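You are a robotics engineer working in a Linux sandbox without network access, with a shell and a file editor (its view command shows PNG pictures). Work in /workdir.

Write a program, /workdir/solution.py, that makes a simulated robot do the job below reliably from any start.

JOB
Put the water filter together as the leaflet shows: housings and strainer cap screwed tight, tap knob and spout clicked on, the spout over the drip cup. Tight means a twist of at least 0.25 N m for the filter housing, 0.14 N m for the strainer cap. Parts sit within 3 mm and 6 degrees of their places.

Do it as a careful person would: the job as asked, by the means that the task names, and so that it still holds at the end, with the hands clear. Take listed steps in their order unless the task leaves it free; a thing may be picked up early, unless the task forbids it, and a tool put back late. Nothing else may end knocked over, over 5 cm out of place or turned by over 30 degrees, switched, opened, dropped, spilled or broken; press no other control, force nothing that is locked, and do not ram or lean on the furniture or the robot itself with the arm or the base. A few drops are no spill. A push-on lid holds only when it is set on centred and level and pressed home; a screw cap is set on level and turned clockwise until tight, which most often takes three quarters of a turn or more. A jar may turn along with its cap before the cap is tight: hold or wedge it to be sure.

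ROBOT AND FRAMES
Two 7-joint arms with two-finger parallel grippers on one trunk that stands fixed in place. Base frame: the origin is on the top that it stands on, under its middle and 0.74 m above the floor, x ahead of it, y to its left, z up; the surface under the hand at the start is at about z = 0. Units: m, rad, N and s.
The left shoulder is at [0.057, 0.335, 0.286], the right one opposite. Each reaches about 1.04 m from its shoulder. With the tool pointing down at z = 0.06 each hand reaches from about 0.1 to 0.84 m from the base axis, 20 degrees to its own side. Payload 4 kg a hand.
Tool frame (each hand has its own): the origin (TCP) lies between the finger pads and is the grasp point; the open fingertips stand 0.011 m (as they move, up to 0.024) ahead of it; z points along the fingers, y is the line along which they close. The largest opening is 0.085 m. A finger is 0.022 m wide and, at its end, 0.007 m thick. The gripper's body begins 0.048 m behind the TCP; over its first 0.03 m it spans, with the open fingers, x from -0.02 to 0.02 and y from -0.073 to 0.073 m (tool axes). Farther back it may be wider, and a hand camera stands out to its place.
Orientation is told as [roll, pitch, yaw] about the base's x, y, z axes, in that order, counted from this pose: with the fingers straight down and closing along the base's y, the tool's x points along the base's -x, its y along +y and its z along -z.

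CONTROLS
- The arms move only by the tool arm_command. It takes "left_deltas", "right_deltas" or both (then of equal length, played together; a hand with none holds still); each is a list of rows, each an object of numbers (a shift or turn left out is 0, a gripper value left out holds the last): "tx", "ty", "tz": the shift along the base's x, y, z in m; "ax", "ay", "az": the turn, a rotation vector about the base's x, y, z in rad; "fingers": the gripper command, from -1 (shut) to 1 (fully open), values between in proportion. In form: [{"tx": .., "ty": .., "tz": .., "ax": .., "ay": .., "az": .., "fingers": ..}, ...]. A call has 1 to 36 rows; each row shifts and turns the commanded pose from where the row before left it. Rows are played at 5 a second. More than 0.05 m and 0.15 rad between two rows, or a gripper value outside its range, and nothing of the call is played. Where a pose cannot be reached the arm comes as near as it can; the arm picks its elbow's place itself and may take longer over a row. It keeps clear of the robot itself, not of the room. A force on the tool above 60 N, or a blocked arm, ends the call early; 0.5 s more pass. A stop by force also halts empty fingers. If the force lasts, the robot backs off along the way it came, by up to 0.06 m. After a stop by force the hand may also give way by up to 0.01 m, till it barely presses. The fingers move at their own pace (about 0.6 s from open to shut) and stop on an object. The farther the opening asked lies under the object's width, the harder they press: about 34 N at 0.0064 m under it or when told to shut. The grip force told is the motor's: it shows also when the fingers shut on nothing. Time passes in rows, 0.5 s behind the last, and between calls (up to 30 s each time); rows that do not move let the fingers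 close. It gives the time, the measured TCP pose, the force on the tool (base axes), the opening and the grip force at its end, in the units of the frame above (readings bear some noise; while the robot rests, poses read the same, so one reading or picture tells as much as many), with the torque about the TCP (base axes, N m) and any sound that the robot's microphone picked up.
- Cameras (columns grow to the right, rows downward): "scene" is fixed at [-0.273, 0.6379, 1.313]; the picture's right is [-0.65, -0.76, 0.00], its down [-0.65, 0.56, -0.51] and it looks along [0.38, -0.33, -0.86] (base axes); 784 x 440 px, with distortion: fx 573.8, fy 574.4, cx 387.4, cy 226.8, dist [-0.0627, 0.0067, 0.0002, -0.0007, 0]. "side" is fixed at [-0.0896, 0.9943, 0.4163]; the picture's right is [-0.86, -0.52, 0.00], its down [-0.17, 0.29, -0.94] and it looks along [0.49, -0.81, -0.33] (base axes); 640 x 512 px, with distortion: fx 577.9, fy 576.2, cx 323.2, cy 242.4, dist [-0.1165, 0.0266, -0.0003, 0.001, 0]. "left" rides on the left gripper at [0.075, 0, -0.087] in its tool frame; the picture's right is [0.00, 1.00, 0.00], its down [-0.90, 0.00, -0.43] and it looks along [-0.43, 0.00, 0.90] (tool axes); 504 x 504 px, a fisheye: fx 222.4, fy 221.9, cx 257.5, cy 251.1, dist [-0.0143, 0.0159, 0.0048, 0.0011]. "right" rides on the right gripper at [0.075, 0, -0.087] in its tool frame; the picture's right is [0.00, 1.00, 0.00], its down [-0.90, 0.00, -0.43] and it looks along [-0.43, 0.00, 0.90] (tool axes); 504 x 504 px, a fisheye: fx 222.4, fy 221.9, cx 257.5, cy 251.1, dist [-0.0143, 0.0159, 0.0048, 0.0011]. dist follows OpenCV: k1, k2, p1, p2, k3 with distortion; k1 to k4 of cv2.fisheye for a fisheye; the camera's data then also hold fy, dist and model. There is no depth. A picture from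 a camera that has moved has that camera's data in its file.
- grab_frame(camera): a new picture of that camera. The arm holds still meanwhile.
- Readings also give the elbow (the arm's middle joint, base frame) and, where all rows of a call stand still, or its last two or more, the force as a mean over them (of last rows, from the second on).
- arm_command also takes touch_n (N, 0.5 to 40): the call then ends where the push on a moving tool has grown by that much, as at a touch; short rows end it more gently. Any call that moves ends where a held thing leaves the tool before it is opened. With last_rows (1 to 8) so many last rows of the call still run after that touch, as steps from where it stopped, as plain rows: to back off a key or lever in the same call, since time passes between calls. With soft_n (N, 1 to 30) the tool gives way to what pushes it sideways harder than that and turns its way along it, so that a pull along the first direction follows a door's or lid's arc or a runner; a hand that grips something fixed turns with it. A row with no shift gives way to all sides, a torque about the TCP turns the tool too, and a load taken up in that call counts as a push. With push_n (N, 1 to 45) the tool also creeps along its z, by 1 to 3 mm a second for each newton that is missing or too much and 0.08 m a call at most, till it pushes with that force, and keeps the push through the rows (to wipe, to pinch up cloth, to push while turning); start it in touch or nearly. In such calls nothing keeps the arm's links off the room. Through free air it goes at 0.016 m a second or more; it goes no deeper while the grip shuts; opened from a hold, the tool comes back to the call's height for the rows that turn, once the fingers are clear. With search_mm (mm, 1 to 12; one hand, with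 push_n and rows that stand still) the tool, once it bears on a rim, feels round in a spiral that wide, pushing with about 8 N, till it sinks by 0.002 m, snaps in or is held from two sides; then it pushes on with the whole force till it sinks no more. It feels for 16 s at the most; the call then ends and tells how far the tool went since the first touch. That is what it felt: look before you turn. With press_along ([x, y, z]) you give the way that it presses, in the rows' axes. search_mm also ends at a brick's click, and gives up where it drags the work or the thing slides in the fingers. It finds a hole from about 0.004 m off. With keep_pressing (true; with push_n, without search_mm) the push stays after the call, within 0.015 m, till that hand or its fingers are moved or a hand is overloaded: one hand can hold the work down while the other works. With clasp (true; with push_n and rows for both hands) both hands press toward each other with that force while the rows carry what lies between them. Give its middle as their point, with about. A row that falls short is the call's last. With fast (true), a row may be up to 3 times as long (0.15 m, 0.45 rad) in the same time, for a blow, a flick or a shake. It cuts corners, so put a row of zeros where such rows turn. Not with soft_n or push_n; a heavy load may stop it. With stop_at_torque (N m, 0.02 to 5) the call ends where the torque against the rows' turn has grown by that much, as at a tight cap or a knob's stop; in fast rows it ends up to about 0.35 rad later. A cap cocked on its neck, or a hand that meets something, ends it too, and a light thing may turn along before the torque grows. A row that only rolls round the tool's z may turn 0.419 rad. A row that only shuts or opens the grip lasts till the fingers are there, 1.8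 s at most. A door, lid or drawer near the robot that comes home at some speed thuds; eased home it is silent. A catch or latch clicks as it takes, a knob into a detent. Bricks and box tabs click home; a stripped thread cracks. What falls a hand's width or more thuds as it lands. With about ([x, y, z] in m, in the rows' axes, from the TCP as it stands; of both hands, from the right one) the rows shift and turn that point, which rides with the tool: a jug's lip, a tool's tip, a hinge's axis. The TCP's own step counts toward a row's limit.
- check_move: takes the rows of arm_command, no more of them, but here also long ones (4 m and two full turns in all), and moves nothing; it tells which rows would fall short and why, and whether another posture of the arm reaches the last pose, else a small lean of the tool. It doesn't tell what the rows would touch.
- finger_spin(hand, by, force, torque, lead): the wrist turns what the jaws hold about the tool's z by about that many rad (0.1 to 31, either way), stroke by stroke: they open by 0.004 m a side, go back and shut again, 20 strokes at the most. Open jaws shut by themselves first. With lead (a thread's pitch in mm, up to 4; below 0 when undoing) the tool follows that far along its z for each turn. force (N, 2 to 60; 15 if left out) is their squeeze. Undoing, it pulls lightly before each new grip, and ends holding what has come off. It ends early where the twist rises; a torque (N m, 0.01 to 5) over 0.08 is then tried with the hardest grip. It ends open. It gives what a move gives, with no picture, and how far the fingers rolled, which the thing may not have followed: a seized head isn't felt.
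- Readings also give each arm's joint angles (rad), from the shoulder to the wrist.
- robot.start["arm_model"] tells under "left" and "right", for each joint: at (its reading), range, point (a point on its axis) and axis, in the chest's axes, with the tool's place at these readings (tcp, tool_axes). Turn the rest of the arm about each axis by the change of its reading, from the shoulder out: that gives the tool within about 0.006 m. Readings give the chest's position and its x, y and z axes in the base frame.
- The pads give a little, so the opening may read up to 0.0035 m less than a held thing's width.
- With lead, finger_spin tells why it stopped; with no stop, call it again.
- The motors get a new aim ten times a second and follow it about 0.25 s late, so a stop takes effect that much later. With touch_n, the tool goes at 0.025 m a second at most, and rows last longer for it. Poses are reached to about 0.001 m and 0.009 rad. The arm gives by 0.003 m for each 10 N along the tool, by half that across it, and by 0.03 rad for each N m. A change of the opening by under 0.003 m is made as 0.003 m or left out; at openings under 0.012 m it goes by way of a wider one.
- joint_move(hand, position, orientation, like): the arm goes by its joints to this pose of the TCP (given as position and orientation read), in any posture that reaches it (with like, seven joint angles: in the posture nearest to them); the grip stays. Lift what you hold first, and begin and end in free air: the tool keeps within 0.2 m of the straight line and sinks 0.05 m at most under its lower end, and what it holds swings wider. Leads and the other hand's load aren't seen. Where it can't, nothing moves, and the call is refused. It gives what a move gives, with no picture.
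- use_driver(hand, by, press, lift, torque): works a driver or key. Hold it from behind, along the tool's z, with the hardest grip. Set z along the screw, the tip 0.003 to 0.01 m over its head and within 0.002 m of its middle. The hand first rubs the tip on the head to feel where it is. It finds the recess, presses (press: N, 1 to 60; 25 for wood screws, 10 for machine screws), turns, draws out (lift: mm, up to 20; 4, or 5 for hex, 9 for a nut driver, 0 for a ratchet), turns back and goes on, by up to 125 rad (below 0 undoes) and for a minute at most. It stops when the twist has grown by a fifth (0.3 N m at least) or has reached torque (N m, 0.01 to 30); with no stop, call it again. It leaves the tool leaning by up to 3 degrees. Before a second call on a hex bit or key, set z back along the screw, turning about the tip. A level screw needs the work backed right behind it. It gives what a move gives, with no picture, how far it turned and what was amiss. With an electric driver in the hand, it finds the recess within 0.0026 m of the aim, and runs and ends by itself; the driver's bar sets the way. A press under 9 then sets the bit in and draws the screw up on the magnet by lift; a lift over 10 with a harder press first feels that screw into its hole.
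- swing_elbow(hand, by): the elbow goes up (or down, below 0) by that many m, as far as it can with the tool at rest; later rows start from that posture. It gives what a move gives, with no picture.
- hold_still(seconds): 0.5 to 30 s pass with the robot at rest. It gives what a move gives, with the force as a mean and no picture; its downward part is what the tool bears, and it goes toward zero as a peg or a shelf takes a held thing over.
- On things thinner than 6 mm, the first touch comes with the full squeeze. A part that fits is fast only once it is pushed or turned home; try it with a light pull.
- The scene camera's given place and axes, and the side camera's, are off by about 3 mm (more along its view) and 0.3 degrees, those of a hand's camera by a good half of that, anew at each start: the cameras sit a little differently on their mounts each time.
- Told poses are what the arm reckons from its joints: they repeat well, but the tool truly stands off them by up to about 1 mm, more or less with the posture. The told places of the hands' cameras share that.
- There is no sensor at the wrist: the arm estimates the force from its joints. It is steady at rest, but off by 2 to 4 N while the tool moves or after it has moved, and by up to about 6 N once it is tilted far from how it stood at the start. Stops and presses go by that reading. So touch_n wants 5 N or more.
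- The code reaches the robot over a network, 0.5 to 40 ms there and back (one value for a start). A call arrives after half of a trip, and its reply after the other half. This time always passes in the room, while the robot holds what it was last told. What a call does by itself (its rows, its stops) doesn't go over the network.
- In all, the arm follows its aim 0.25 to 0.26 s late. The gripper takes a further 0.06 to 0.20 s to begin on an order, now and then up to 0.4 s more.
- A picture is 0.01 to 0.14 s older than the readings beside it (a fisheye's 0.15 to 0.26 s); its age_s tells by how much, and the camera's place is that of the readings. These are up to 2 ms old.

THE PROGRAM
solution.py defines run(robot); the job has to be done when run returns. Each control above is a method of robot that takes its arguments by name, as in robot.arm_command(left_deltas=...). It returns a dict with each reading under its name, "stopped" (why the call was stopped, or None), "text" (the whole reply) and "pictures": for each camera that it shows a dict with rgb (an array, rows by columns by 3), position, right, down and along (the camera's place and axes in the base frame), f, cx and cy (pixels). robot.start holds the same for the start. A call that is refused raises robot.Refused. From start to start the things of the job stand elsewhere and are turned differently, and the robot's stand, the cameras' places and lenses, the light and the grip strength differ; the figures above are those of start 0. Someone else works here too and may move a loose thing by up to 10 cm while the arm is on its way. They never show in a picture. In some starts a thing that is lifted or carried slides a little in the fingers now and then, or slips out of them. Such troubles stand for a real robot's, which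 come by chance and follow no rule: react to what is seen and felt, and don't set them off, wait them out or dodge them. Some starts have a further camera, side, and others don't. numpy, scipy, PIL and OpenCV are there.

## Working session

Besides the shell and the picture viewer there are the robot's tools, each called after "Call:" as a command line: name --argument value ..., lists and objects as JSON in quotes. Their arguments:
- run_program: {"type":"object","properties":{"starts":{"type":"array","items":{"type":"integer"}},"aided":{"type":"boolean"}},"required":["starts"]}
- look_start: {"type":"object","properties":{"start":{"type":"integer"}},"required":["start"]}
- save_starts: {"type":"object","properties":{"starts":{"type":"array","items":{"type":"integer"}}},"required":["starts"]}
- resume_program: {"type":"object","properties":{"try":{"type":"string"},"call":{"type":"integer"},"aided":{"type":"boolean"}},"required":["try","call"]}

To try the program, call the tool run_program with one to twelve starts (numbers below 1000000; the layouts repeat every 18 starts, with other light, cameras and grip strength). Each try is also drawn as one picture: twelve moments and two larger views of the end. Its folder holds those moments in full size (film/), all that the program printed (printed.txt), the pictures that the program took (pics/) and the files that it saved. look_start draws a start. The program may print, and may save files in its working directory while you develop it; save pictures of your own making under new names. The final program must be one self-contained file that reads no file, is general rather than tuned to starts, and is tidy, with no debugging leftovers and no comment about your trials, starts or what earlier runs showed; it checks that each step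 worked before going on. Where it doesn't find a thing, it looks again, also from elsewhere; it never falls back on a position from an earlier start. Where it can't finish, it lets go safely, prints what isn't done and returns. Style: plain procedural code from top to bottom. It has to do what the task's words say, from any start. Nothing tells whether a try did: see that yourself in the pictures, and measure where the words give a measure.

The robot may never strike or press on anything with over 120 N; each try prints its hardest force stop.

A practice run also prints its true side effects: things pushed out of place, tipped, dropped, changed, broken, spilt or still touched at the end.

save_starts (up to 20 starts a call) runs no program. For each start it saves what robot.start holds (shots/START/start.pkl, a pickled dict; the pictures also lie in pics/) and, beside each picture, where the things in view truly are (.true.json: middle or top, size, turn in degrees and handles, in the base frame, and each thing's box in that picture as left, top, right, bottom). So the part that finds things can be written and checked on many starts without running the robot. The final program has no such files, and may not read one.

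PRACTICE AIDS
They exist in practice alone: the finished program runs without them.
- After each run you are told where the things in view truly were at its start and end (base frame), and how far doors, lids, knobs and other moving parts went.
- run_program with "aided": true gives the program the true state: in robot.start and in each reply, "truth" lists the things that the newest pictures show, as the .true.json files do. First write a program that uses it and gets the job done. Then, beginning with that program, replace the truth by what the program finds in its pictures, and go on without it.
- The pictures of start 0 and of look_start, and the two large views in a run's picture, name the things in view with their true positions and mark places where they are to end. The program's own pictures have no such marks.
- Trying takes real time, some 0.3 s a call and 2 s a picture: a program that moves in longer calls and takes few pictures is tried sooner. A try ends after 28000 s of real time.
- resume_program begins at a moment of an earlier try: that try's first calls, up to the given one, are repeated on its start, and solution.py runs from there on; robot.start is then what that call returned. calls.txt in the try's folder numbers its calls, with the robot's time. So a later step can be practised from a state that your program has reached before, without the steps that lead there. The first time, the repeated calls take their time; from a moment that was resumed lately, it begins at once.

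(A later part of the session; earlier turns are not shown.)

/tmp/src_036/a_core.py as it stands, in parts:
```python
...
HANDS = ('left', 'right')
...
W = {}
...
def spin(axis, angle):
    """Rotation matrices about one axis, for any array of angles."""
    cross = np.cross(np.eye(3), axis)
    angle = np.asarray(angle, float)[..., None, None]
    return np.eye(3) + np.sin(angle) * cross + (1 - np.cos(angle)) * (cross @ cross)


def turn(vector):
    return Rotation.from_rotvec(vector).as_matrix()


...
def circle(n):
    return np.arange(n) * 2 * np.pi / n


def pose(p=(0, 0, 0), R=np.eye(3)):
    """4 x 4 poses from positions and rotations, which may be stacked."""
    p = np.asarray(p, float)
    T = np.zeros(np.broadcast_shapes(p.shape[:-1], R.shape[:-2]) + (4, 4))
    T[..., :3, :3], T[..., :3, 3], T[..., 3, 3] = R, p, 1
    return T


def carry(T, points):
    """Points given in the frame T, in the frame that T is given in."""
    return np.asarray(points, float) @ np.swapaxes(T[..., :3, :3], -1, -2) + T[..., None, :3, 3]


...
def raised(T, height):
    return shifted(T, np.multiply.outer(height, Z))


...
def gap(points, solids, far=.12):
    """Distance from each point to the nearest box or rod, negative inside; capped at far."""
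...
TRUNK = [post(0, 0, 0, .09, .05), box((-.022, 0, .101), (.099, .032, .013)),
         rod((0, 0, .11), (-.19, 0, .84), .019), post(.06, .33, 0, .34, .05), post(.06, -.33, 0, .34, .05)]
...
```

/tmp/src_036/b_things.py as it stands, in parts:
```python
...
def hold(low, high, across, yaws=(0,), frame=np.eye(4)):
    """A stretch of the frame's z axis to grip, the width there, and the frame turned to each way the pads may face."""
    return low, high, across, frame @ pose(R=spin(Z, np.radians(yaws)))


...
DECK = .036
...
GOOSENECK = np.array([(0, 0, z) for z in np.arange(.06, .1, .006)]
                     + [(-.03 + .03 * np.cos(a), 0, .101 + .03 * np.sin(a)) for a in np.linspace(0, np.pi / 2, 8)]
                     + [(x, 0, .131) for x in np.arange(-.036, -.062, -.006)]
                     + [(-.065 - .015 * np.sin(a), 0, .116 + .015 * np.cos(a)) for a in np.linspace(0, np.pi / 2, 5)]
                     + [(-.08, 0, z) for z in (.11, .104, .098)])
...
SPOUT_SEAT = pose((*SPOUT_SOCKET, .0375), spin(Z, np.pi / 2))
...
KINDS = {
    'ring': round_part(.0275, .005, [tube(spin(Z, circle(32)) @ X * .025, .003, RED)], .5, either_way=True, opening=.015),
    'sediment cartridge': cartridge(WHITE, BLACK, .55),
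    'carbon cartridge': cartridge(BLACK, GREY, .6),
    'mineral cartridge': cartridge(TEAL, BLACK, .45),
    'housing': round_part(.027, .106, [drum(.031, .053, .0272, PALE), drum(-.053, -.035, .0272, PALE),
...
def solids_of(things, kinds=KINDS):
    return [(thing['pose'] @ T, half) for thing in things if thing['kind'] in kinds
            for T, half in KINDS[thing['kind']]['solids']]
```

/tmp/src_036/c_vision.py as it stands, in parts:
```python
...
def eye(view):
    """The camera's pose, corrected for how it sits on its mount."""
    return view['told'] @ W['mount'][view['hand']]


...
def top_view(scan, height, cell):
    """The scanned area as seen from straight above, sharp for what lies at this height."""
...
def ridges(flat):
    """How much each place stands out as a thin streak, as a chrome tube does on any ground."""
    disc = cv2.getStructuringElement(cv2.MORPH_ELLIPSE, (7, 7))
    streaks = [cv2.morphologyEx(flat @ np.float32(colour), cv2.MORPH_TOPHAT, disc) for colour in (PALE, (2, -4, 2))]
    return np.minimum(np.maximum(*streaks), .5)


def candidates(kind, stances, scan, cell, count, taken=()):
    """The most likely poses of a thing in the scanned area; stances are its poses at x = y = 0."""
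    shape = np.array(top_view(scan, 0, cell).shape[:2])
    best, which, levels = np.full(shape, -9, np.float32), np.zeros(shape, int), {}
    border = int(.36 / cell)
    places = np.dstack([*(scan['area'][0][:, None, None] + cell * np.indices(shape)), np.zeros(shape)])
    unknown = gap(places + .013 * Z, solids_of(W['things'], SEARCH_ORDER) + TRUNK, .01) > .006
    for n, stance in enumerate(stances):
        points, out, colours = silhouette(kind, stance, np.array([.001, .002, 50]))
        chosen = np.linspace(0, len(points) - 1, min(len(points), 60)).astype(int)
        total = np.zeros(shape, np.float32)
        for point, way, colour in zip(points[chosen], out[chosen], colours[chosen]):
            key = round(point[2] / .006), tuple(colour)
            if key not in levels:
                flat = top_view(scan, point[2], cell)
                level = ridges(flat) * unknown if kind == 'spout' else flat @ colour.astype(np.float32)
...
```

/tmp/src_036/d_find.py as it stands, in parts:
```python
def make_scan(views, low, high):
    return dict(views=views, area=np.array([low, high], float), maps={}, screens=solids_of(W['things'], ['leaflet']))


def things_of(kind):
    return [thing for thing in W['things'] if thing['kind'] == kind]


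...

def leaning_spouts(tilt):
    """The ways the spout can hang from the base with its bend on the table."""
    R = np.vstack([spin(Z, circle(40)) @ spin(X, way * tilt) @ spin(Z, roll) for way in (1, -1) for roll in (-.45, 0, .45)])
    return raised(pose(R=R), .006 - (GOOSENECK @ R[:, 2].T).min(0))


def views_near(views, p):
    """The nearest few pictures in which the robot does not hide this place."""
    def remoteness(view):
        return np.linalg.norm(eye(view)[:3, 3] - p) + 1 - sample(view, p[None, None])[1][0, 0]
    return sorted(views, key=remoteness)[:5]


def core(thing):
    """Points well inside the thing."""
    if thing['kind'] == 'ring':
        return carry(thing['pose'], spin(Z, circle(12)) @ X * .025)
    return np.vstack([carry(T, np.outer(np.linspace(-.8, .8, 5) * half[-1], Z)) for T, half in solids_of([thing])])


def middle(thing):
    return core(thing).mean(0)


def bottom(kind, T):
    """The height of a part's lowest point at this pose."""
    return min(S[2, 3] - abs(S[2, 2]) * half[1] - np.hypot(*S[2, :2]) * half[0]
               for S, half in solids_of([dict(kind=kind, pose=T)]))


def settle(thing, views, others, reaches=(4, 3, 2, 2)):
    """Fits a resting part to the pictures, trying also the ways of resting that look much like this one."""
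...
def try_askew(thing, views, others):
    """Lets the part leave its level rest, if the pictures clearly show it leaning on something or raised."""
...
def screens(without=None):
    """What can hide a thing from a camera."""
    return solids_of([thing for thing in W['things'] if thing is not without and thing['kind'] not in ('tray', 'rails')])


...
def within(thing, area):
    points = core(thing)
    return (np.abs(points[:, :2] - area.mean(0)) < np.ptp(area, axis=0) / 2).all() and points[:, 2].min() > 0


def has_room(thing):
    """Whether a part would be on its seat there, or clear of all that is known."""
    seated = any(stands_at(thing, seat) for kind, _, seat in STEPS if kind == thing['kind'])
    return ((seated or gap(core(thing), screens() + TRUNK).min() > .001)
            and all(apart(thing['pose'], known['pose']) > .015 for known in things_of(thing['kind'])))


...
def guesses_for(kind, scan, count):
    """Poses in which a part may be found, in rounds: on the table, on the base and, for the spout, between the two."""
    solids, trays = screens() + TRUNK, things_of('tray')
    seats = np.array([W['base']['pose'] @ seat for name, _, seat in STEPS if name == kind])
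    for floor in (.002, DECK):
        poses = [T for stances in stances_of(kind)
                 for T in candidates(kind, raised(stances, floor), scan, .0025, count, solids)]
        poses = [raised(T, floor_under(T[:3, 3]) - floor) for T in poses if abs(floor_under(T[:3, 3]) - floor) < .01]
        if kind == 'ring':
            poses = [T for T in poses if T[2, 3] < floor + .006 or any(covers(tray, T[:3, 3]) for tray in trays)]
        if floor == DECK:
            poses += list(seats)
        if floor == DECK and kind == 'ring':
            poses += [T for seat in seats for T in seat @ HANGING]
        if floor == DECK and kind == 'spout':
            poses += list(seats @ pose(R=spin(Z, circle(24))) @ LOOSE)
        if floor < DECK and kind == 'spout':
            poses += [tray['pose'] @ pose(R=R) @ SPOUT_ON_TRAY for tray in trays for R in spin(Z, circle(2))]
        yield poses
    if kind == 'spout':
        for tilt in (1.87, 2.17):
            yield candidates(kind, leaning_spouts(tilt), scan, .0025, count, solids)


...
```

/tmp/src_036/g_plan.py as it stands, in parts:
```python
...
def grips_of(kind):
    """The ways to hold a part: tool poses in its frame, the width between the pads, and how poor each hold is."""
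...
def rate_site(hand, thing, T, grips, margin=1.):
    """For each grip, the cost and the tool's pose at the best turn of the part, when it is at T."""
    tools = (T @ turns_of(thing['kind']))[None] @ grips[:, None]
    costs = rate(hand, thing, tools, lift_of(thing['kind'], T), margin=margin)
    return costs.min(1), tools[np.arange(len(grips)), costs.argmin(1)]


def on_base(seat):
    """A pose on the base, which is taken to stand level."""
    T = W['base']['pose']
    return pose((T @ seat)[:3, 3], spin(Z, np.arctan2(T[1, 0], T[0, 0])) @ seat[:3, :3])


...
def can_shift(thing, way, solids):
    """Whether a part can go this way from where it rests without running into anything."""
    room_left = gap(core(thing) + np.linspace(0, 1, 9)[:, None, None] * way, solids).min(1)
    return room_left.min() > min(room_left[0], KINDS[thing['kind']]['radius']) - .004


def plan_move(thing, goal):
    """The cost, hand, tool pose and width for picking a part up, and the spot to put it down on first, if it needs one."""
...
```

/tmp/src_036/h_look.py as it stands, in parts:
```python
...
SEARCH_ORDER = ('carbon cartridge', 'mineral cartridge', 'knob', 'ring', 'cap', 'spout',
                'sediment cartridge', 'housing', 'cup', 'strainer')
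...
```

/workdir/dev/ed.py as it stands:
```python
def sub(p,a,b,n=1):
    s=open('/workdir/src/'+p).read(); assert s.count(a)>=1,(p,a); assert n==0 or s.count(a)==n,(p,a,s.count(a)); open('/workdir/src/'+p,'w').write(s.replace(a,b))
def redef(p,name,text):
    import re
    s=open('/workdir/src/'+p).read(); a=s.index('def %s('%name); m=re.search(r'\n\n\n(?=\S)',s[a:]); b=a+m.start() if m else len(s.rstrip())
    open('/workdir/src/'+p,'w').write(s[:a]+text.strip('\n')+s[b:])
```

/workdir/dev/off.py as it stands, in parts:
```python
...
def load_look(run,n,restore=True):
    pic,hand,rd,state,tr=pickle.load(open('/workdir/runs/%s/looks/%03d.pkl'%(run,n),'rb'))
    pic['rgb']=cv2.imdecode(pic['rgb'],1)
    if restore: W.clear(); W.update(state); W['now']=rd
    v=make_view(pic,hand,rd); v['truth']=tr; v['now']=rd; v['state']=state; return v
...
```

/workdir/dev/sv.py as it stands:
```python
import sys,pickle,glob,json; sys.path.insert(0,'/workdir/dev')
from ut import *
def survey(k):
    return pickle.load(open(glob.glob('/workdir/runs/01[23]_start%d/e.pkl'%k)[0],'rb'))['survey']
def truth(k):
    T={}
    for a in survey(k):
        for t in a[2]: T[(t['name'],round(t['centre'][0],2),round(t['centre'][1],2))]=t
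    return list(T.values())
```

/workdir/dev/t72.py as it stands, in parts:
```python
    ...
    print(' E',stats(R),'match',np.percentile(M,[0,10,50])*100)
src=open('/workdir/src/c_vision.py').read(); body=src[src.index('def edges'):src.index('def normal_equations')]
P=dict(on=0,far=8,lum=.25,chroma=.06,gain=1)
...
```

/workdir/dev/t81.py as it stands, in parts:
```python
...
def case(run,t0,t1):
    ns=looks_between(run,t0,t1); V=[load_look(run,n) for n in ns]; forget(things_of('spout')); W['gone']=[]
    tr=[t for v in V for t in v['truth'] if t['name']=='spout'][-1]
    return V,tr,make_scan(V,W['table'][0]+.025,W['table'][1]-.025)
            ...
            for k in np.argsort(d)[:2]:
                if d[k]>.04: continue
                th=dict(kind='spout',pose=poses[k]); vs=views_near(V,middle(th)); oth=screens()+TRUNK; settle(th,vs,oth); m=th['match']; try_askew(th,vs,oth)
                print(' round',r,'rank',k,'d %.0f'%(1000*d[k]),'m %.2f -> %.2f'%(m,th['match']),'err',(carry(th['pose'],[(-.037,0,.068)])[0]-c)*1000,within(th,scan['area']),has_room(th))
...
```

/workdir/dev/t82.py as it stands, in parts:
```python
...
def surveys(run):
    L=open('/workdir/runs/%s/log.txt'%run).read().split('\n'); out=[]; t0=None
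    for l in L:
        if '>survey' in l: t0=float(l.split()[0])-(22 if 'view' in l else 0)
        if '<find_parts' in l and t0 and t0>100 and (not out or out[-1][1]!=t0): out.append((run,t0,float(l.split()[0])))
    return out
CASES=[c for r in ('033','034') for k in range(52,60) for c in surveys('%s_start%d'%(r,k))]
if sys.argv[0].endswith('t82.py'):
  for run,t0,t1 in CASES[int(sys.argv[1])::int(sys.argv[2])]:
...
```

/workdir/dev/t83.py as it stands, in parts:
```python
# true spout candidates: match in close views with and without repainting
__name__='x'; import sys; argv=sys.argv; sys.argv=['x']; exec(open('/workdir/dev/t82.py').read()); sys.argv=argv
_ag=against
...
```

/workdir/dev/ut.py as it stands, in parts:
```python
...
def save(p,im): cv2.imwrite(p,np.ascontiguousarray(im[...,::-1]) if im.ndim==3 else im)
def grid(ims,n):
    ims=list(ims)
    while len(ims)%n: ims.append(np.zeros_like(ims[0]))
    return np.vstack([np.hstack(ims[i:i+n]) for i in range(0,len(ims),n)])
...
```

```bash
cd /workdir && python - <<'EOF'
s=open('dev/t82.py').read()
s=s.replace("for k in range(52,60) for c in surveys('%s_start%d'%(r,k))]","for k in range(52,60) for c in surveys('%s_start%d'%(r,k))]\nC36=[c for k in range(89,101) for c in surveys('036_start%d'%k) if c[1]>[float(l.split()[0]) for l in open('/workdir/runs/%s/log.txt'%c[0]) if 'FORCED' in l][0]-10]")
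open('dev/t82.py','w').write(s)
EOF
cat > dev/t85.py <<'EOF'
# pattern search on the best spout candidates
__name__='x'; import sys; argv=sys.argv; sys.argv=['x']; exec(open('/workdir/dev/t82.py').read()); sys.argv=argv
def polish(thing,views,others,by=.22):
    for _ in range(4):
        before=thing['match']
        for step in np.vstack([np.eye(3),-np.eye(3)]):
            for pivot in ((0,0,.02),(-.06,0,.13)):
                T=thing['pose']@pose(pivot)@pose(R=turn(by*step))@pose(-np.array(pivot))
                o=dict(thing,pose=T,askew=True); settle(o,views,others,(6,4,3,2,2)); o['match']-=.04
                sunk=min(map(floor_under,core(o)))-bottom('spout',o['pose'])
                if o['match']>thing['match'] and sunk<.006: thing.update(o)
        if thing['match']<before+.01: break
def tilt(T): return np.degrees(np.arccos(T[2,2]))
if sys.argv[0].endswith('t85.py'):
  for run,t0,t1 in C36[int(sys.argv[1])::int(sys.argv[2])]:
    V,tr,scan=case(run,t0,t1); c=np.array(tr['centre']); oth=screens()+TRUNK; res=[]; d=lambda T:np.linalg.norm(carry(T,[(-.037,0,.068)])[0]-c)*1000
    for r,poses in enumerate(guesses_for('spout',scan,10)):
        for k,T in enumerate(poses):
            th=dict(kind='spout',pose=T); vs=views_near(V,middle(th)); settle(th,vs,oth); try_askew(th,vs,oth)
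            if within(th,scan['area']): res.append(th)
    res.sort(key=lambda t:-t['match']); s=''; t_=time.process_time()
    for th in res[:3]:
        s+=' | m%.2f d%.0f t%.0f'%(th['match'],d(th['pose']),tilt(th['pose']))
        if th['pose'][2,2]<.9: polish(th,views_near(V,middle(th)),oth); s+=' > m%.2f d%.0f t%.0f %s'%(th['match'],d(th['pose']),tilt(th['pose']),'' if has_room(th) else 'X')
    print(run[-3:],'%.0f'%t0,len(V),tr['tilt'],s,'%.0fs'%(time.process_time()-t_),flush=True)
EOF
(OMP_NUM_THREADS=1 python dev/t85.py 0 2 > /tmp/o0 2>&1 &) ; OMP_NUM_THREADS=1 python dev/t85.py 1 2 > /tmp/o1 2>&1; sleep 30; cat /tmp/o0 /tmp/o1 | sort
```

```text
(no output)
```

```bash
cd /workdir && sed -i "2s/argv=sys.argv; /argv85=sys.argv; /; 2s/sys.argv=argv$/sys.argv=argv85/" dev/t85.py && sed -n 2p dev/t85.py && (OMP_NUM_THREADS=1 python dev/t85.py 0 2 > /tmp/o0 2>&1 &) ; cd /workdir; OMP_NUM_THREADS=1 timeout 540 python dev/t85.py 1 2 > /tmp/o1 2>&1; sleep 20; cat /tmp/o0 /tmp/o1 | sort
```

```text
__name__='x'; import sys; argv85=sys.argv; sys.argv=['x']; exec(open('/workdir/dev/t82.py').read()); sys.argv=argv85
100 1255 16 55  | m0.50 d430 t94 > m0.50 d430 t94 X | m0.46 d413 t91 > m0.61 d415 t97 X | m0.45 d422 t94 > m0.55 d421 t95 X 3s
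100 1427 13 55  | m0.46 d422 t95 > m0.56 d427 t92 X | m0.45 d387 t92 > m0.51 d384 t91 X | m0.39 d434 t94 > m0.57 d434 t82 X 4s
100 1521 13 55  | m0.45 d387 t92 > m0.45 d387 t92 X | m0.45 d422 t94 > m0.55 d426 t92 X | m0.39 d436 t94 > m0.50 d434 t76 X 3s
100 1702 13 55  | m0.51 d431 t94 > m0.51 d431 t94 X | m0.43 d422 t94 > m0.53 d424 t89 X | m0.41 d44 t125 > m0.41 d44 t125 X 2s
100 1876 13 55  | m0.52 d431 t94 > m0.52 d431 t94 X | m0.51 d429 t91 > m0.55 d427 t90 X | m0.47 d387 t92 > m0.47 d387 t92 X 2s
t89 1327 15 94  | m0.57 d4 t94 > m0.57 d4 t94  | m0.54 d4 t96 > m0.54 d4 t94  | m0.52 d102 t93 > m0.52 d102 t93 X 2s
t90 1493 15 94  | m0.50 d254 t94 > m0.55 d259 t84 X | m0.48 d2 t94 > m0.48 d2 t94  | m0.48 d238 t94 > m0.64 d249 t93 X 3s
t91 1830 15 101  | m0.68 d374 t93 > m0.68 d374 t93 X | m0.62 d403 t94 > m0.63 d401 t92 X | m0.58 d604 t100 > m0.64 d602 t79 X 3s
t92 1344 15 97  | m0.38 d17 t91 > m0.38 d10 t92 X | m0.38 d7 t107 > m0.38 d7 t107  | m0.33 d242 t125 > m0.64 d266 t98 X 3s
t92 1493 15 97  | m0.44 d5 t100 > m0.44 d5 t100  | m0.43 d18 t94 > m0.43 d18 t94 X | m0.41 d8 t98 > m0.41 d3 t98 X 2s
t93 1194 15 57  | m0.51 d279 t124 > m0.51 d279 t124 X | m0.46 d263 t105 > m0.52 d262 t108 X | m0.45 d250 t93 > m0.45 d250 t93 X 2s
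t93 1371 13 57  | m0.60 d258 t94 > m0.62 d268 t92 X | m0.55 d279 t124 > m0.55 d279 t124 X | m0.53 d259 t87 > m0.54 d261 t90 X 2s
t93 1548 13 57  | m0.56 d259 t89 > m0.56 d259 t89 X | m0.54 d279 t124 > m0.54 d279 t124 X | m0.42 d195 t94 > m0.42 d195 t94 X 2s
t93 1722 13 57  | m0.53 d259 t88 > m0.54 d261 t86 X | m0.53 d272 t86 > m0.53 d272 t86 X | m0.42 d279 t124 > m0.50 d279 t129 X 2s
t93 1894 13 57  | m0.56 d260 t90 > m0.56 d260 t90 X | m0.55 d264 t95 > m0.58 d262 t88 X | m0.55 d279 t124 > m0.55 d279 t124 X 2s
t94 1344 15 97  | m0.67 d251 t100 > m0.68 d248 t97 X | m0.51 d217 t90 > m0.51 d217 t90 X | m0.48 d225 t89 > m0.67 d222 t99 X 3s
t95 1306 15 97  | m0.45 d4 t97 > m0.45 d4 t97 X | m0.44 d234 t94 > m0.67 d244 t90 X | m0.40 d223 t94 > m0.51 d225 t95 X 4s
t96 1285 16 121  | m0.48 d439 t94 > m0.48 d439 t94 X | m0.41 d425 t94 > m0.41 d425 t94 X | m0.40 d429 t94 > m0.56 d439 t90 X 2s
t97 1298 15 86  | m0.48 d4 t84 > m0.48 d4 t84  | m0.38 d7 t95 > m0.47 d4 t86  | m0.38 d175 t89 > m0.58 d172 t86 X 3s
t98 1552 15 85  | m0.52 d21 t92 > m0.52 d21 t92 X | m0.51 d4 t86 > m0.52 d9 t86  | m0.51 d15 t106 > m0.51 d15 t106  2s
t99 1350 15 99  | m0.56 d332 t95 > m0.56 d333 t96 X | m0.55 d5 t99 > m0.55 d5 t99  | m0.55 d5 t99 > m0.55 d5 t99  2s
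```

```bash
cd /workdir && cat > dev/t86.py <<'EOF'
# why no plan for a lying spout: RUN:time
__name__='x'; exec(open('/workdir/dev/off.py').read())
np.set_printoptions(precision=1,suppress=True,linewidth=200)
def state_after(run,t):
    n=[int(l.split()[3]) for l in open('/workdir/runs/%s/log.txt'%run) if ' LOOK ' in l and float(l.split()[0])>t][0]
    return load_look(run,n)
for a in sys.argv[1:]:
    run,t=a.split(':'); v=state_after(run,float(t)); sp=things_of('spout')[0]; W['failed']=[]
    grips,widths,poor=grips_of('spout')
    picks=np.array([rate_site(h,sp,sp['pose'],grips)[0] for h in HANDS])
    print(a,'grips',len(grips),'picks',np.isfinite(picks).sum(1),'shift',can_shift(sp,.12*Z,screens(sp)),'room',gap(core(sp),screens(sp))*1000)
    for h in (0,1):
        for i in np.argsort(picks[h]+poor)[:4]:
            if np.isfinite(picks[h,i]): T=sp['pose']@grips[i]; print('  ',h,'%.1f+%.1f'%(picks[h,i],poor[i]),widths[i],grips[i][:3,3]*1000,'tilt %.0f'%np.degrees(np.arccos(-T[2,2])))
    p=plan_move(sp,on_base(SPOUT_SEAT)); print('  plan',None if p is None else (p[0],p[1],p[3],None if p[4] is None else p[4][:3,3]*1000))
EOF
python dev/t86.py 036_start92:1592 036_start92:1671 036_start92:1754 036_start92:1836 036_start95:1472 036_start95:1554 036_start95:1633 034_start59:438
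```

```text
036_start92:1592 grips 4758 picks [5 6] shift True room [ 7.9 11.6 15.3 19.1 22.8 26.8 31.1 35.4 39.6 43.9  1.9  9.6 12.2 11.6 15.  41.9 40.3 38.6 37.  35.4 33.5 23.7 14.5  9.9 14.7]
   0 2.1+0.0 0.01 [-49.5  15.  131. ] tilt 10
   0 2.0+0.2 0.01 [-50.9  17.  131. ] tilt 10
   0 2.5+0.1 0.01 [-66.9   4.3 133.5] tilt 50
   0 2.5+0.1 0.01 [-66.9   4.3 133.5] tilt 50
   1 1.7+0.0 0.01 [-39.   20.8 131. ] tilt 35
   1 1.9+0.3 0.01 [-32.6  19.8 131. ] tilt 52
   1 2.4+0.0 0.01 [-33.4  17.4 131. ] tilt 52
   1 1.7+1.1 0.01 [-46.7  22.6 131. ] tilt 52
  plan None
036_start92:1671 grips 4758 picks [2 0] shift True room [ 8.8 11.5 14.2 16.8 19.5 22.4 25.4 28.5 31.5 34.6  5.2  8.9  9.8 15.1 21.9 32.6 30.2 27.9 25.7 24.3 23.1 16.9 17.1 20.6 24.3]
   0 2.4+1.3 0.01 [-72.7  12.7 138.3] tilt 37
   0 2.3+1.3 0.01 [-71.3  15.1 139.7] tilt 37
  plan None
036_start92:1754 grips 4758 picks [1 0] shift True room [ 6.5  9.3 12.1 14.9 17.7 20.7 23.9 27.1 30.3 33.5  2.5  6.   7.9 14.4 21.7 31.4 29.1 26.9 24.7 23.5 22.5 16.6 17.5 21.  24.5]
   0 2.2+1.3 0.01 [-71.3  15.1 139.7] tilt 36
  plan None
036_start92:1836 grips 4758 picks [0 0] shift True room [ 2.9  5.9  8.9 12.  15.  18.2 21.7 25.2 28.7 32.2  1.8  4.5  7.3 14.2 21.7 30.1 28.  25.9 23.9 23.  22.2 16.7 17.6 21.1 24.6]
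  plan None
036_start95:1472 grips 4758 picks [0 0] shift True room [ 4.5  7.8 11.1 14.5 17.8 21.4 25.2 29.  32.8 36.6  2.   8.5 10.4 12.5 17.9 34.6 32.7 30.8 28.9 27.  25.  15.8 11.  14.3 19. ]
  plan None
036_start95:1554 grips 4758 picks [0 0] shift True room [ 5.2  8.3 11.4 14.5 17.6 20.9 24.4 28.  31.5 35.  -0.9  5.7  9.3 10.6 15.9 33.  31.  29.  27.  24.9 22.8 13.6  9.7 13.1 17.3]
  plan None
036_start95:1633 grips 4758 picks [0 0] shift True room [ 2.3  5.5  8.8 12.  15.2 18.7 22.4 26.1 29.8 33.5 -2.   4.7  9.  10.  15.2 31.5 29.6 27.7 25.8 23.9 21.8 12.8  9.  12.4 16.4]
  plan None
034_start59:438 grips 4758 picks [39 33] shift True room [28.  25.3 22.5 19.8 17.  14.  10.9  7.7  4.6  1.4  6.3  7.7  9.  10.3 11.7  3.6  6.4  9.1 11.8 14.6 17.3 29.6 36.2 26.4 17.1]
   0 0.3+0.1 0.01 [-55.4  19.8 131. ] tilt 9
   0 0.5+0.0 0.01 [-54.   20.8 131. ] tilt 14
   0 0.4+0.1 0.01 [-50.4  19.8 131. ] tilt 9
   0 0.5+0.0 0.01 [-54.   20.8 131. ] tilt 14
   1 0.5+0.1 0.01 [-55.4  19.8 131. ] tilt 9
   1 0.6+0.0 0.01 [-54.   20.8 131. ] tilt 14
   1 0.7+0.0 0.01 [-54.   20.8 131. ] tilt 14
   1 0.7+0.1 0.01 [-50.4  19.8 131. ] tilt 9
  plan None
```

```bash
cd /workdir && sed "s/^for a in sys.argv\[1:\]:/KINDS['spout']['opening']=.023; del KINDS['spout']['holds'][1]\nfor a in sys.argv[1:]:/" dev/t86.py > /tmp/t86b.py && python /tmp/t86b.py 036_start92:1671 036_start92:1836 036_start95:1472 036_start95:1554 036_start95:1633 | cut -c1-90
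```

```text
036_start92:1671 grips 2230 picks [1 0] shift True room [ 8.8 11.5 14.2 16.8 19.5 22.4 25.
   0 2.6+1.3 0.01 [-71.3  15.1 139.7] tilt 37
  plan None
036_start92:1836 grips 2230 picks [1 0] shift True room [ 2.9  5.9  8.9 12.  15.  18.2 21.
   0 3.1+1.3 0.01 [-71.3  15.1 139.7] tilt 32
  plan None
036_start95:1472 grips 2230 picks [0 0] shift True room [ 4.5  7.8 11.1 14.5 17.8 21.4 25.
  plan None
036_start95:1554 grips 2230 picks [0 0] shift True room [ 5.2  8.3 11.4 14.5 17.6 20.9 24.
  plan None
036_start95:1633 grips 2230 picks [0 0] shift True room [ 2.3  5.5  8.8 12.  15.2 18.7 22.
  plan None
```

```bash
cd /workdir && python - <<'EOF'
s=open('/workdir/dev/t86.py').read()
s=s.replace("for a in sys.argv[1:]:","""Y_=list(range(30,151,15))+list(range(210,331,15))
KINDS['spout']['holds'][2:]=[hold(.062,.1,.01,Y_),hold(.03,.062,.01,Y_,pose(.131*Z,spin(Y,-np.pi/2))),hold(-.012,.012,.01,Y_,pose((-.0098,0,.1212),spin(Y,-np.pi/4)))]
for a in sys.argv[1:]:""").replace("    p=plan_move(","    continue\n    p=plan_move(")
open('/tmp/t86b.py','w').write(s)
EOF
python /tmp/t86b.py 036_start92:1671 036_start92:1836 036_start95:1472 036_start95:1554 036_start95:1633 | cut -c1-90
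```

```text
036_start92:1671 grips 12534 picks [30  9] shift True room [ 8.8 11.5 14.2 16.8 19.5 22.4 
   0 1.8+0.6 0.01 [-70.6   4.8 139.4] tilt 56
   0 1.2+1.2 0.01 [-75.6   4.8 139.4] tilt 56
   0 2.4+0.1 0.01 [-65.6   4.8 139.4] tilt 56
   0 1.9+0.7 0.01 [-71.3   4.1 138. ] tilt 56
   1 2.3+1.2 0.01 [-76.9   2.5 135.3] tilt 58
   1 2.3+1.2 0.01 [-77.4   2.1 134.6] tilt 58
   1 3.0+0.6 0.01 [-71.9   2.5 135.3] tilt 58
   1 2.8+0.9 0.01 [-74.5   1.8 134.1] tilt 58
036_start92:1836 grips 12534 picks [15  4] shift True room [ 2.9  5.9  8.9 12.  15.  18.2 
   0 2.1+0.6 0.01 [-70.6   4.8 139.4] tilt 52
   0 1.5+1.2 0.01 [-75.6   4.8 139.4] tilt 52
   0 2.2+0.7 0.01 [-71.3   4.1 138. ] tilt 52
   0 1.7+1.2 0.01 [-76.3   4.1 138. ] tilt 52
   1 2.7+1.2 0.01 [-76.9   2.5 135.3] tilt 54
   1 2.8+1.2 0.01 [-77.4   2.1 134.6] tilt 54
   1 3.2+1.2 0.01 [-76.9   2.5 135.3] tilt 54
   1 3.3+1.2 0.01 [-77.4   2.1 134.6] tilt 54
036_start95:1472 grips 12534 picks [13  4] shift True room [ 4.5  7.8 11.1 14.5 17.8 21.4 
   0 2.2+0.1 0.01 [-65.6   4.8 139.4] tilt 54
   0 2.2+0.1 0.01 [-66.9   2.5 135.3] tilt 55
   0 2.3+0.0 0.01 [-63.5   3.6 137.2] tilt 54
   0 2.5+0.0 0.01 [-59.6   8.4 139.4] tilt 46
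   1 3.1+0.1 0.01 [-67.8   0.  131. ] tilt 58
   1 3.1+0.1 0.01 [-67.3   0.  131. ] tilt 58
   1 3.1+0.1 0.01 [-67.3   0.  131. ] tilt 58
   1 3.0+0.3 0.01 [-69.8   0.  131. ] tilt 58
036_start95:1554 grips 12534 picks [4 2] shift True room [ 5.2  8.3 11.4 14.5 17.6 20.9 24
   0 2.3+0.0 0.01 [-61.3   4.1 138. ] tilt 52
   0 2.9+0.0 0.01 [-61.3   4.1 138. ] tilt 52
   0 2.9+0.1 0.01 [-67.3   0.  131. ] tilt 58
   0 2.9+0.1 0.01 [-67.3   0.  131. ] tilt 58
   1 3.2+0.1 0.01 [-67.3   0.  131. ] tilt 58
   1 3.2+0.1 0.01 [-67.3   0.  131. ] tilt 58
036_start95:1633 grips 12534 picks [0 0] shift True room [ 2.3  5.5  8.8 12.  15.2 18.7 22
```

```bash
cd /workdir && python - <<'EOF'
exec(open('/workdir/dev/ed.py').read())
redef('d_find.py','leaning_spouts','''
def leaning_spouts(tilt, floor):
    """The ways the spout can lean on something at this tilt, with its lowest point on the floor."""
    R = np.vstack([spin(Z, circle(40)) @ spin(X, tilt) @ spin(Z, roll) for roll in circle(14)])
    return raised(pose(R=R), floor + .006 - (np.vstack([GOOSENECK, .004 * Z]) @ R[:, 2].T).min(0))
''')
sub('d_find.py','''        for tilt in (1.87, 2.17):
            yield candidates(kind, leaning_spouts(tilt), scan, .0025, count, solids)''','''        yield [T for tilt, floor in itertools.product((.97, 1.27, 1.57, 1.87, 2.17), (0, DECK))
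               for T in candidates(kind, leaning_spouts(tilt, floor), scan, .0025, 4, solids)]''')
EOF
cat > dev/t87.py <<'EOF'
# rounds of the spout search, after the drops
__name__='x'; import sys; argv87=sys.argv; sys.argv=['x']; exec(open('/workdir/dev/t82.py').read()); sys.argv=argv87
def tilt(T): return np.degrees(np.arccos(T[2,2]))
L=[c for c in C36 if c[0][-2:] in ('92','93','95','96','00','98')]; L=[c for c in L if c[1]<1600]
for run,t0,t1 in L[int(sys.argv[1])::int(sys.argv[2])]:
    V,tr,scan=case(run,t0,t1); c=np.array(tr['centre']); oth=screens()+TRUNK; res=[]; d=lambda T:np.linalg.norm(carry(T,[(-.037,0,.068)])[0]-c)*1000
    scan=make_scan(V,np.maximum(W['base']['pose'][:2,3]-.28,scan['area'][0]),np.minimum(W['base']['pose'][:2,3]+.28,scan['area'][1])); t_=time.process_time()
    for r,poses in enumerate(guesses_for('spout',scan,10)):
        for k,T in enumerate(poses):
            th=dict(kind='spout',pose=T,r=r,k=k); vs=views_near(V,middle(th)); settle(th,vs,oth); try_askew(th,vs,oth)
            th['g']=np.sort(gap(core(th),oth))[:4]*1000
            if within(th,scan['area']) and th['g'][3]>0: res.append(th)
    res.sort(key=lambda t:-t['match']); s=''
    for th in res[:4]: s+='\n    m%.2f d%.0f t%.0f r%d k%d %s'%(th['match'],d(th['pose']),tilt(th['pose']),th['r'],th['k'],th['g'])
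    print(run[-3:],'%.0f'%t0,len(V),tr['tilt'],'%.0fs'%(time.process_time()-t_),s,flush=True)
EOF
(OMP_NUM_THREADS=1 python dev/t87.py 0 2 > /tmp/o0 2>&1 &) ; OMP_NUM_THREADS=1 timeout 540 python dev/t87.py 1 2 > /tmp/o1 2>&1; sleep 40; cat /tmp/o0 /tmp/o1
```

```text
t92 1344 15 97 26s 
    m0.39 d7 t107 r2 k24 [2.  5.1 5.9 6.6]
    m0.38 d18 t91 r0 k11 [-9.  -8.8 -5.1  2.3]
    m0.37 d15 t104 r2 k27 [ 6.8 12.  13.4 14. ]
    m0.36 d351 t73 r2 k10 [5.5 6.  6.5 6.9]
t93 1194 15 57 27s 
    m0.53 d6 t55 r2 k0 [5.6 5.7 6.2 6.3]
    m0.41 d12 t66 r2 k9 [8.2 9.2 9.8 9.8]
    m0.37 d374 t56 r2 k1 [3.1 5.1 7.  9. ]
    m0.36 d392 t124 r2 k39 [12.3 12.5 14.5 15.6]
t93 1548 13 57 26s 
    m0.61 d5 t55 r2 k0 [2.5 4.9 5.3 5.9]
    m0.48 d13 t68 r2 k10 [5.5 6.  6.2 6.4]
    m0.43 d33 t56 r2 k1 [4.8 6.4 6.6 6.7]
    m0.42 d196 t94 r1 k1 [-2.4 -1.6 -0.6  0. ]
t96 1285 16 121 28s 
    m0.35 d403 t125 r2 k38 [11.5 12.5 13.  14.4]
    m0.34 d374 t72 r2 k8 [5.  5.1 5.2 5.3]
    m0.34 d382 t89 r2 k23 [ 9.4 10.8 10.9 12.2]
    m0.32 d404 t102 r2 k28 [6.4 6.5 6.7 6.9]
100 1255 16 55 27s 
    m0.35 d345 t106 r2 k28 [ 8.7  9.8  9.9 11.2]
    m0.35 d341 t72 r2 k8 [3.5 3.7 3.8 4. ]
    m0.35 d376 t90 r2 k22 [10.  10.6 10.7 11.1]
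    m0.31 d356 t56 r2 k4 [12.4 13.8 15.2 16.7]
100 1521 13 55 27s 
    m0.38 d220 t94 r1 k0 [-2.6 -0.5 -0.4  1.1]
    m0.37 d377 t124 r2 k39 [ 8.9  9.7 10.1 10.4]
    m0.37 d341 t72 r2 k8 [3.2 3.3 3.5 3.7]
    m0.36 d240 t95 r1 k2 [2.8 2.9 3.  3.1]
t92 1493 15 97 27s 
    m0.43 d9 t100 r2 k26 [ 3.6  8.4 11.  11.3]
    m0.42 d6 t91 r2 k16 [-2.9  0.6  4.3  5.1]
    m0.42 d18 t94 r0 k11 [-9.1 -8.5 -1.5  6. ]
    m0.39 d6 t101 r2 k24 [-3.7  1.2  5.   6.1]
t93 1371 13 57 27s 
    m0.55 d5 t56 r2 k0 [4.2 4.2 5.  5. ]
    m0.45 d33 t56 r2 k3 [4.6 5.3 5.5 5.8]
    m0.37 d389 t124 r2 k38 [12.5 12.7 14.7 15.7]
    m0.37 d252 t90 r2 k19 [-0.7  0.4  0.6  1.6]
t95 1306 15 97 27s 
    m0.45 d8 t91 r2 k17 [-2.2  1.2  4.   5.8]
    m0.41 d19 t94 r0 k11 [-8.6 -8.1 -1.   6.5]
    m0.38 d8 t107 r2 k25 [1.  1.1 5.6 5.8]
    m0.36 d400 t72 r2 k11 [-4.  -2.6 -1.1  0.3]
t98 1552 15 85 27s 
    m0.51 d4 t86 r0 k10 [16.  19.9 23.8 27.6]
    m0.51 d3 t82 r2 k8 [16.6 20.3 24.  27.7]
    m0.50 d15 t106 r2 k24 [20.7 25.2 29.7 34.2]
    m0.48 d4 t94 r0 k19 [13.3 15.9 18.5 21.1]
100 1427 13 55 26s 
    m0.37 d220 t94 r1 k0 [-3.1 -1.4 -0.7  0.9]
    m0.36 d340 t72 r2 k8 [3.8 3.9 4.1 4.2]
    m0.36 d360 t56 r2 k7 [ 7.4  9.5 11.5 13.6]
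    m0.36 d239 t95 r1 k4 [3.1 3.2 3.4 3.5]
```

```bash
cd /workdir && cat > dev/t88.py <<'EOF'
# ridge maps with and without the housings as screens
__name__='x'; import sys; argv88=sys.argv; sys.argv=['x']; exec(open('/workdir/dev/t82.py').read()); sys.argv=argv88
ims=[]
for run,t0,t1 in [c for c in C36 if (c[0][-2:],int(c[1])//100) in (('96',12),('00',12))]:
    V,tr,scan=case(run,t0,t1)
    for mode in (0,1):
        s=make_scan(V,np.maximum(W['base']['pose'][:2,3]-.28,scan['area'][0]),np.minimum(W['base']['pose'][:2,3]+.28,scan['area'][1]))
        if mode: s['screens']=solids_of(W['things'],['leaflet','housing'])
        for h in (.012,.066):
            m=ridges(top_view(s,h,.0025))[:222,:222]; ims.append(cv2.resize(np.dstack([np.uint8(m*500)]*3),(333,333)))
save('/workdir/dev/a.png',grid(ims,4))
EOF
python dev/t88.py
```

```text
(no output)
```

View /workdir/dev/a.png

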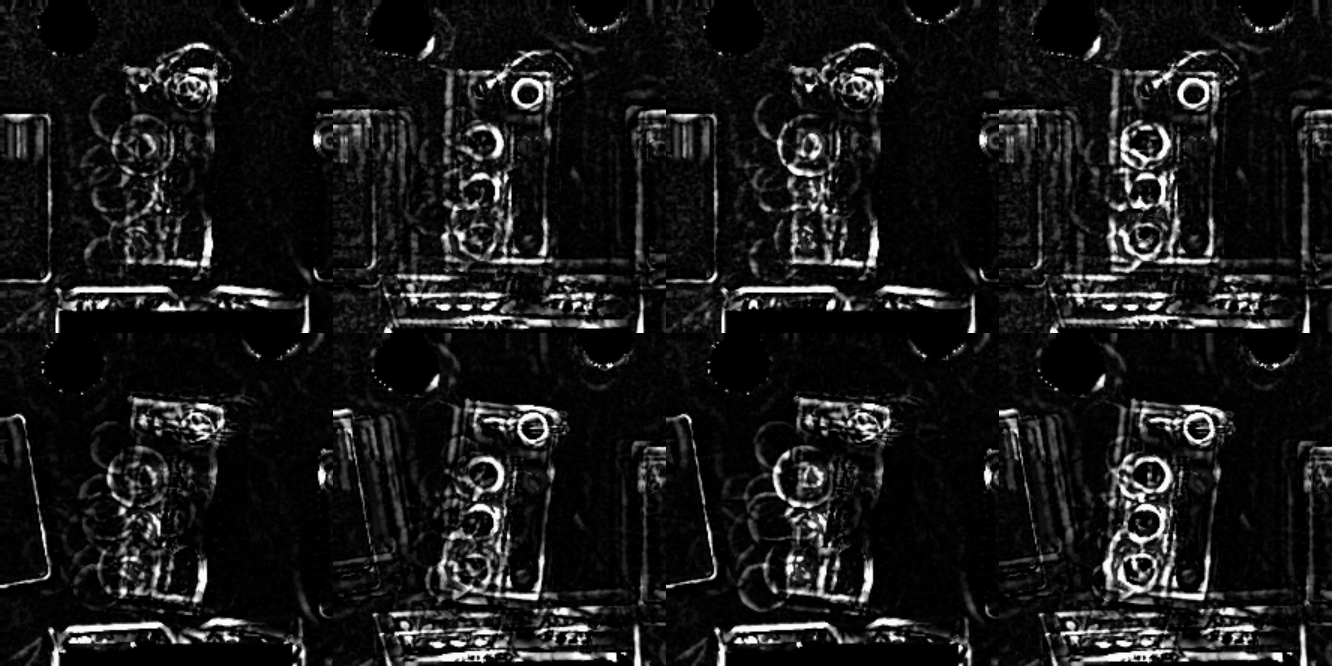

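```bash
cd /workdir && python - <<'EOF'
exec(open('/workdir/dev/ed.py').read())
sub('c_vision.py',"""    unknown = gap(places + .013 * Z, solids_of(W['things'], SEARCH_ORDER) + TRUNK, .01) > .006
""","""    known = solids_of(W['things'], (*SEARCH_ORDER, 'leaflet')) + TRUNK
    unknown = np.minimum(*[gap(places + height * Z, known, .01) for height in (.013, .05)]) > .006
""")
sub('d_find.py',"scan, .0025, 4, solids)]","scan, .0025, 5, solids)]")
EOF
sed -i "s/res\[:4\]/res[:3]/" dev/t87.py
(OMP_NUM_THREADS=1 python dev/t87.py 0 2 > /tmp/o0 2>&1 &) ; OMP_NUM_THREADS=1 timeout 540 python dev/t87.py 1 2 > /tmp/o1 2>&1; sleep 40; cat /tmp/o0 /tmp/o1
```

```text
t92 1344 15 97 28s 
    m0.42 d6 t91 r2 k24 [-3.5  0.1  4.8  5. ]
    m0.39 d7 t107 r2 k30 [2.  5.1 5.9 6.6]
    m0.38 d18 t91 r0 k10 [-9.  -8.8 -5.1  2.3]
t93 1194 15 57 26s 
    m0.53 d6 t55 r2 k0 [5.6 5.7 6.2 6.3]
    m0.42 d12 t66 r2 k12 [10.  10.5 10.9 11.1]
    m0.37 d94 t107 r2 k33 [ 4.9  8.9 12.9 16.9]
t93 1548 13 57 27s 
    m0.61 d5 t55 r2 k0 [2.5 4.9 5.3 5.9]
    m0.48 d13 t68 r2 k12 [5.5 6.  6.2 6.4]
    m0.43 d33 t56 r2 k1 [4.8 6.4 6.6 6.7]
t96 1285 16 121 28s 
    m0.37 d7 t123 r2 k40 [ 2.7  7.2 11.3 11.7]
    m0.34 d41 t125 r2 k42 [ 8.7  8.9 11.5 15.6]
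    m0.33 d43 t108 r2 k32 [13.3 13.5 14.8 15.5]
100 1255 16 55 27s 
    m0.33 d220 t89 r2 k25 [3.7 3.8 3.9 4. ]
    m0.32 d238 t94 r1 k1 [4.  4.  4.  4.1]
    m0.31 d22 t90 r2 k28 [3.5 4.6 4.7 4.7]
100 1521 13 55 27s 
    m0.38 d212 t89 r2 k26 [1.3 3.  3.9 4.1]
    m0.36 d156 t125 r2 k46 [4.1 6.5 7.4 8.2]
    m0.36 d240 t95 r1 k0 [2.8 2.9 3.  3.1]
t92 1493 15 97 28s 
    m0.43 d9 t100 r2 k31 [ 3.6  8.4 11.  11.3]
    m0.42 d6 t91 r2 k20 [-2.9  0.6  4.3  5.1]
    m0.42 d18 t94 r0 k10 [-9.1 -8.5 -1.5  6. ]
t93 1371 13 57 26s 
    m0.55 d5 t56 r2 k0 [4.2 4.2 5.  5. ]
    m0.48 d7 t54 r2 k2 [ 9.1 10.4 11.2 13.3]
    m0.45 d33 t56 r2 k3 [4.6 5.3 5.5 5.8]
t95 1306 15 97 28s 
    m0.45 d7 t91 r2 k21 [-1.7  1.8  4.1  6.2]
    m0.41 d19 t94 r0 k10 [-8.6 -8.1 -1.   6.5]
    m0.41 d8 t98 r2 k32 [ 0.6  8.3  9.1 10.3]
t98 1552 15 85 27s 
    m0.51 d4 t86 r0 k10 [16.  19.9 23.8 27.6]
    m0.51 d3 t82 r2 k10 [16.6 20.3 24.  27.7]
    m0.50 d15 t106 r2 k30 [20.7 25.2 29.7 34.2]
100 1427 13 55 28s 
    m0.38 d194 t125 r2 k46 [3.4 5.9 6.7 7.5]
    m0.36 d239 t95 r1 k0 [3.1 3.2 3.4 3.5]
    m0.34 d219 t90 r2 k25 [4.9 4.9 4.9 4.9]
```

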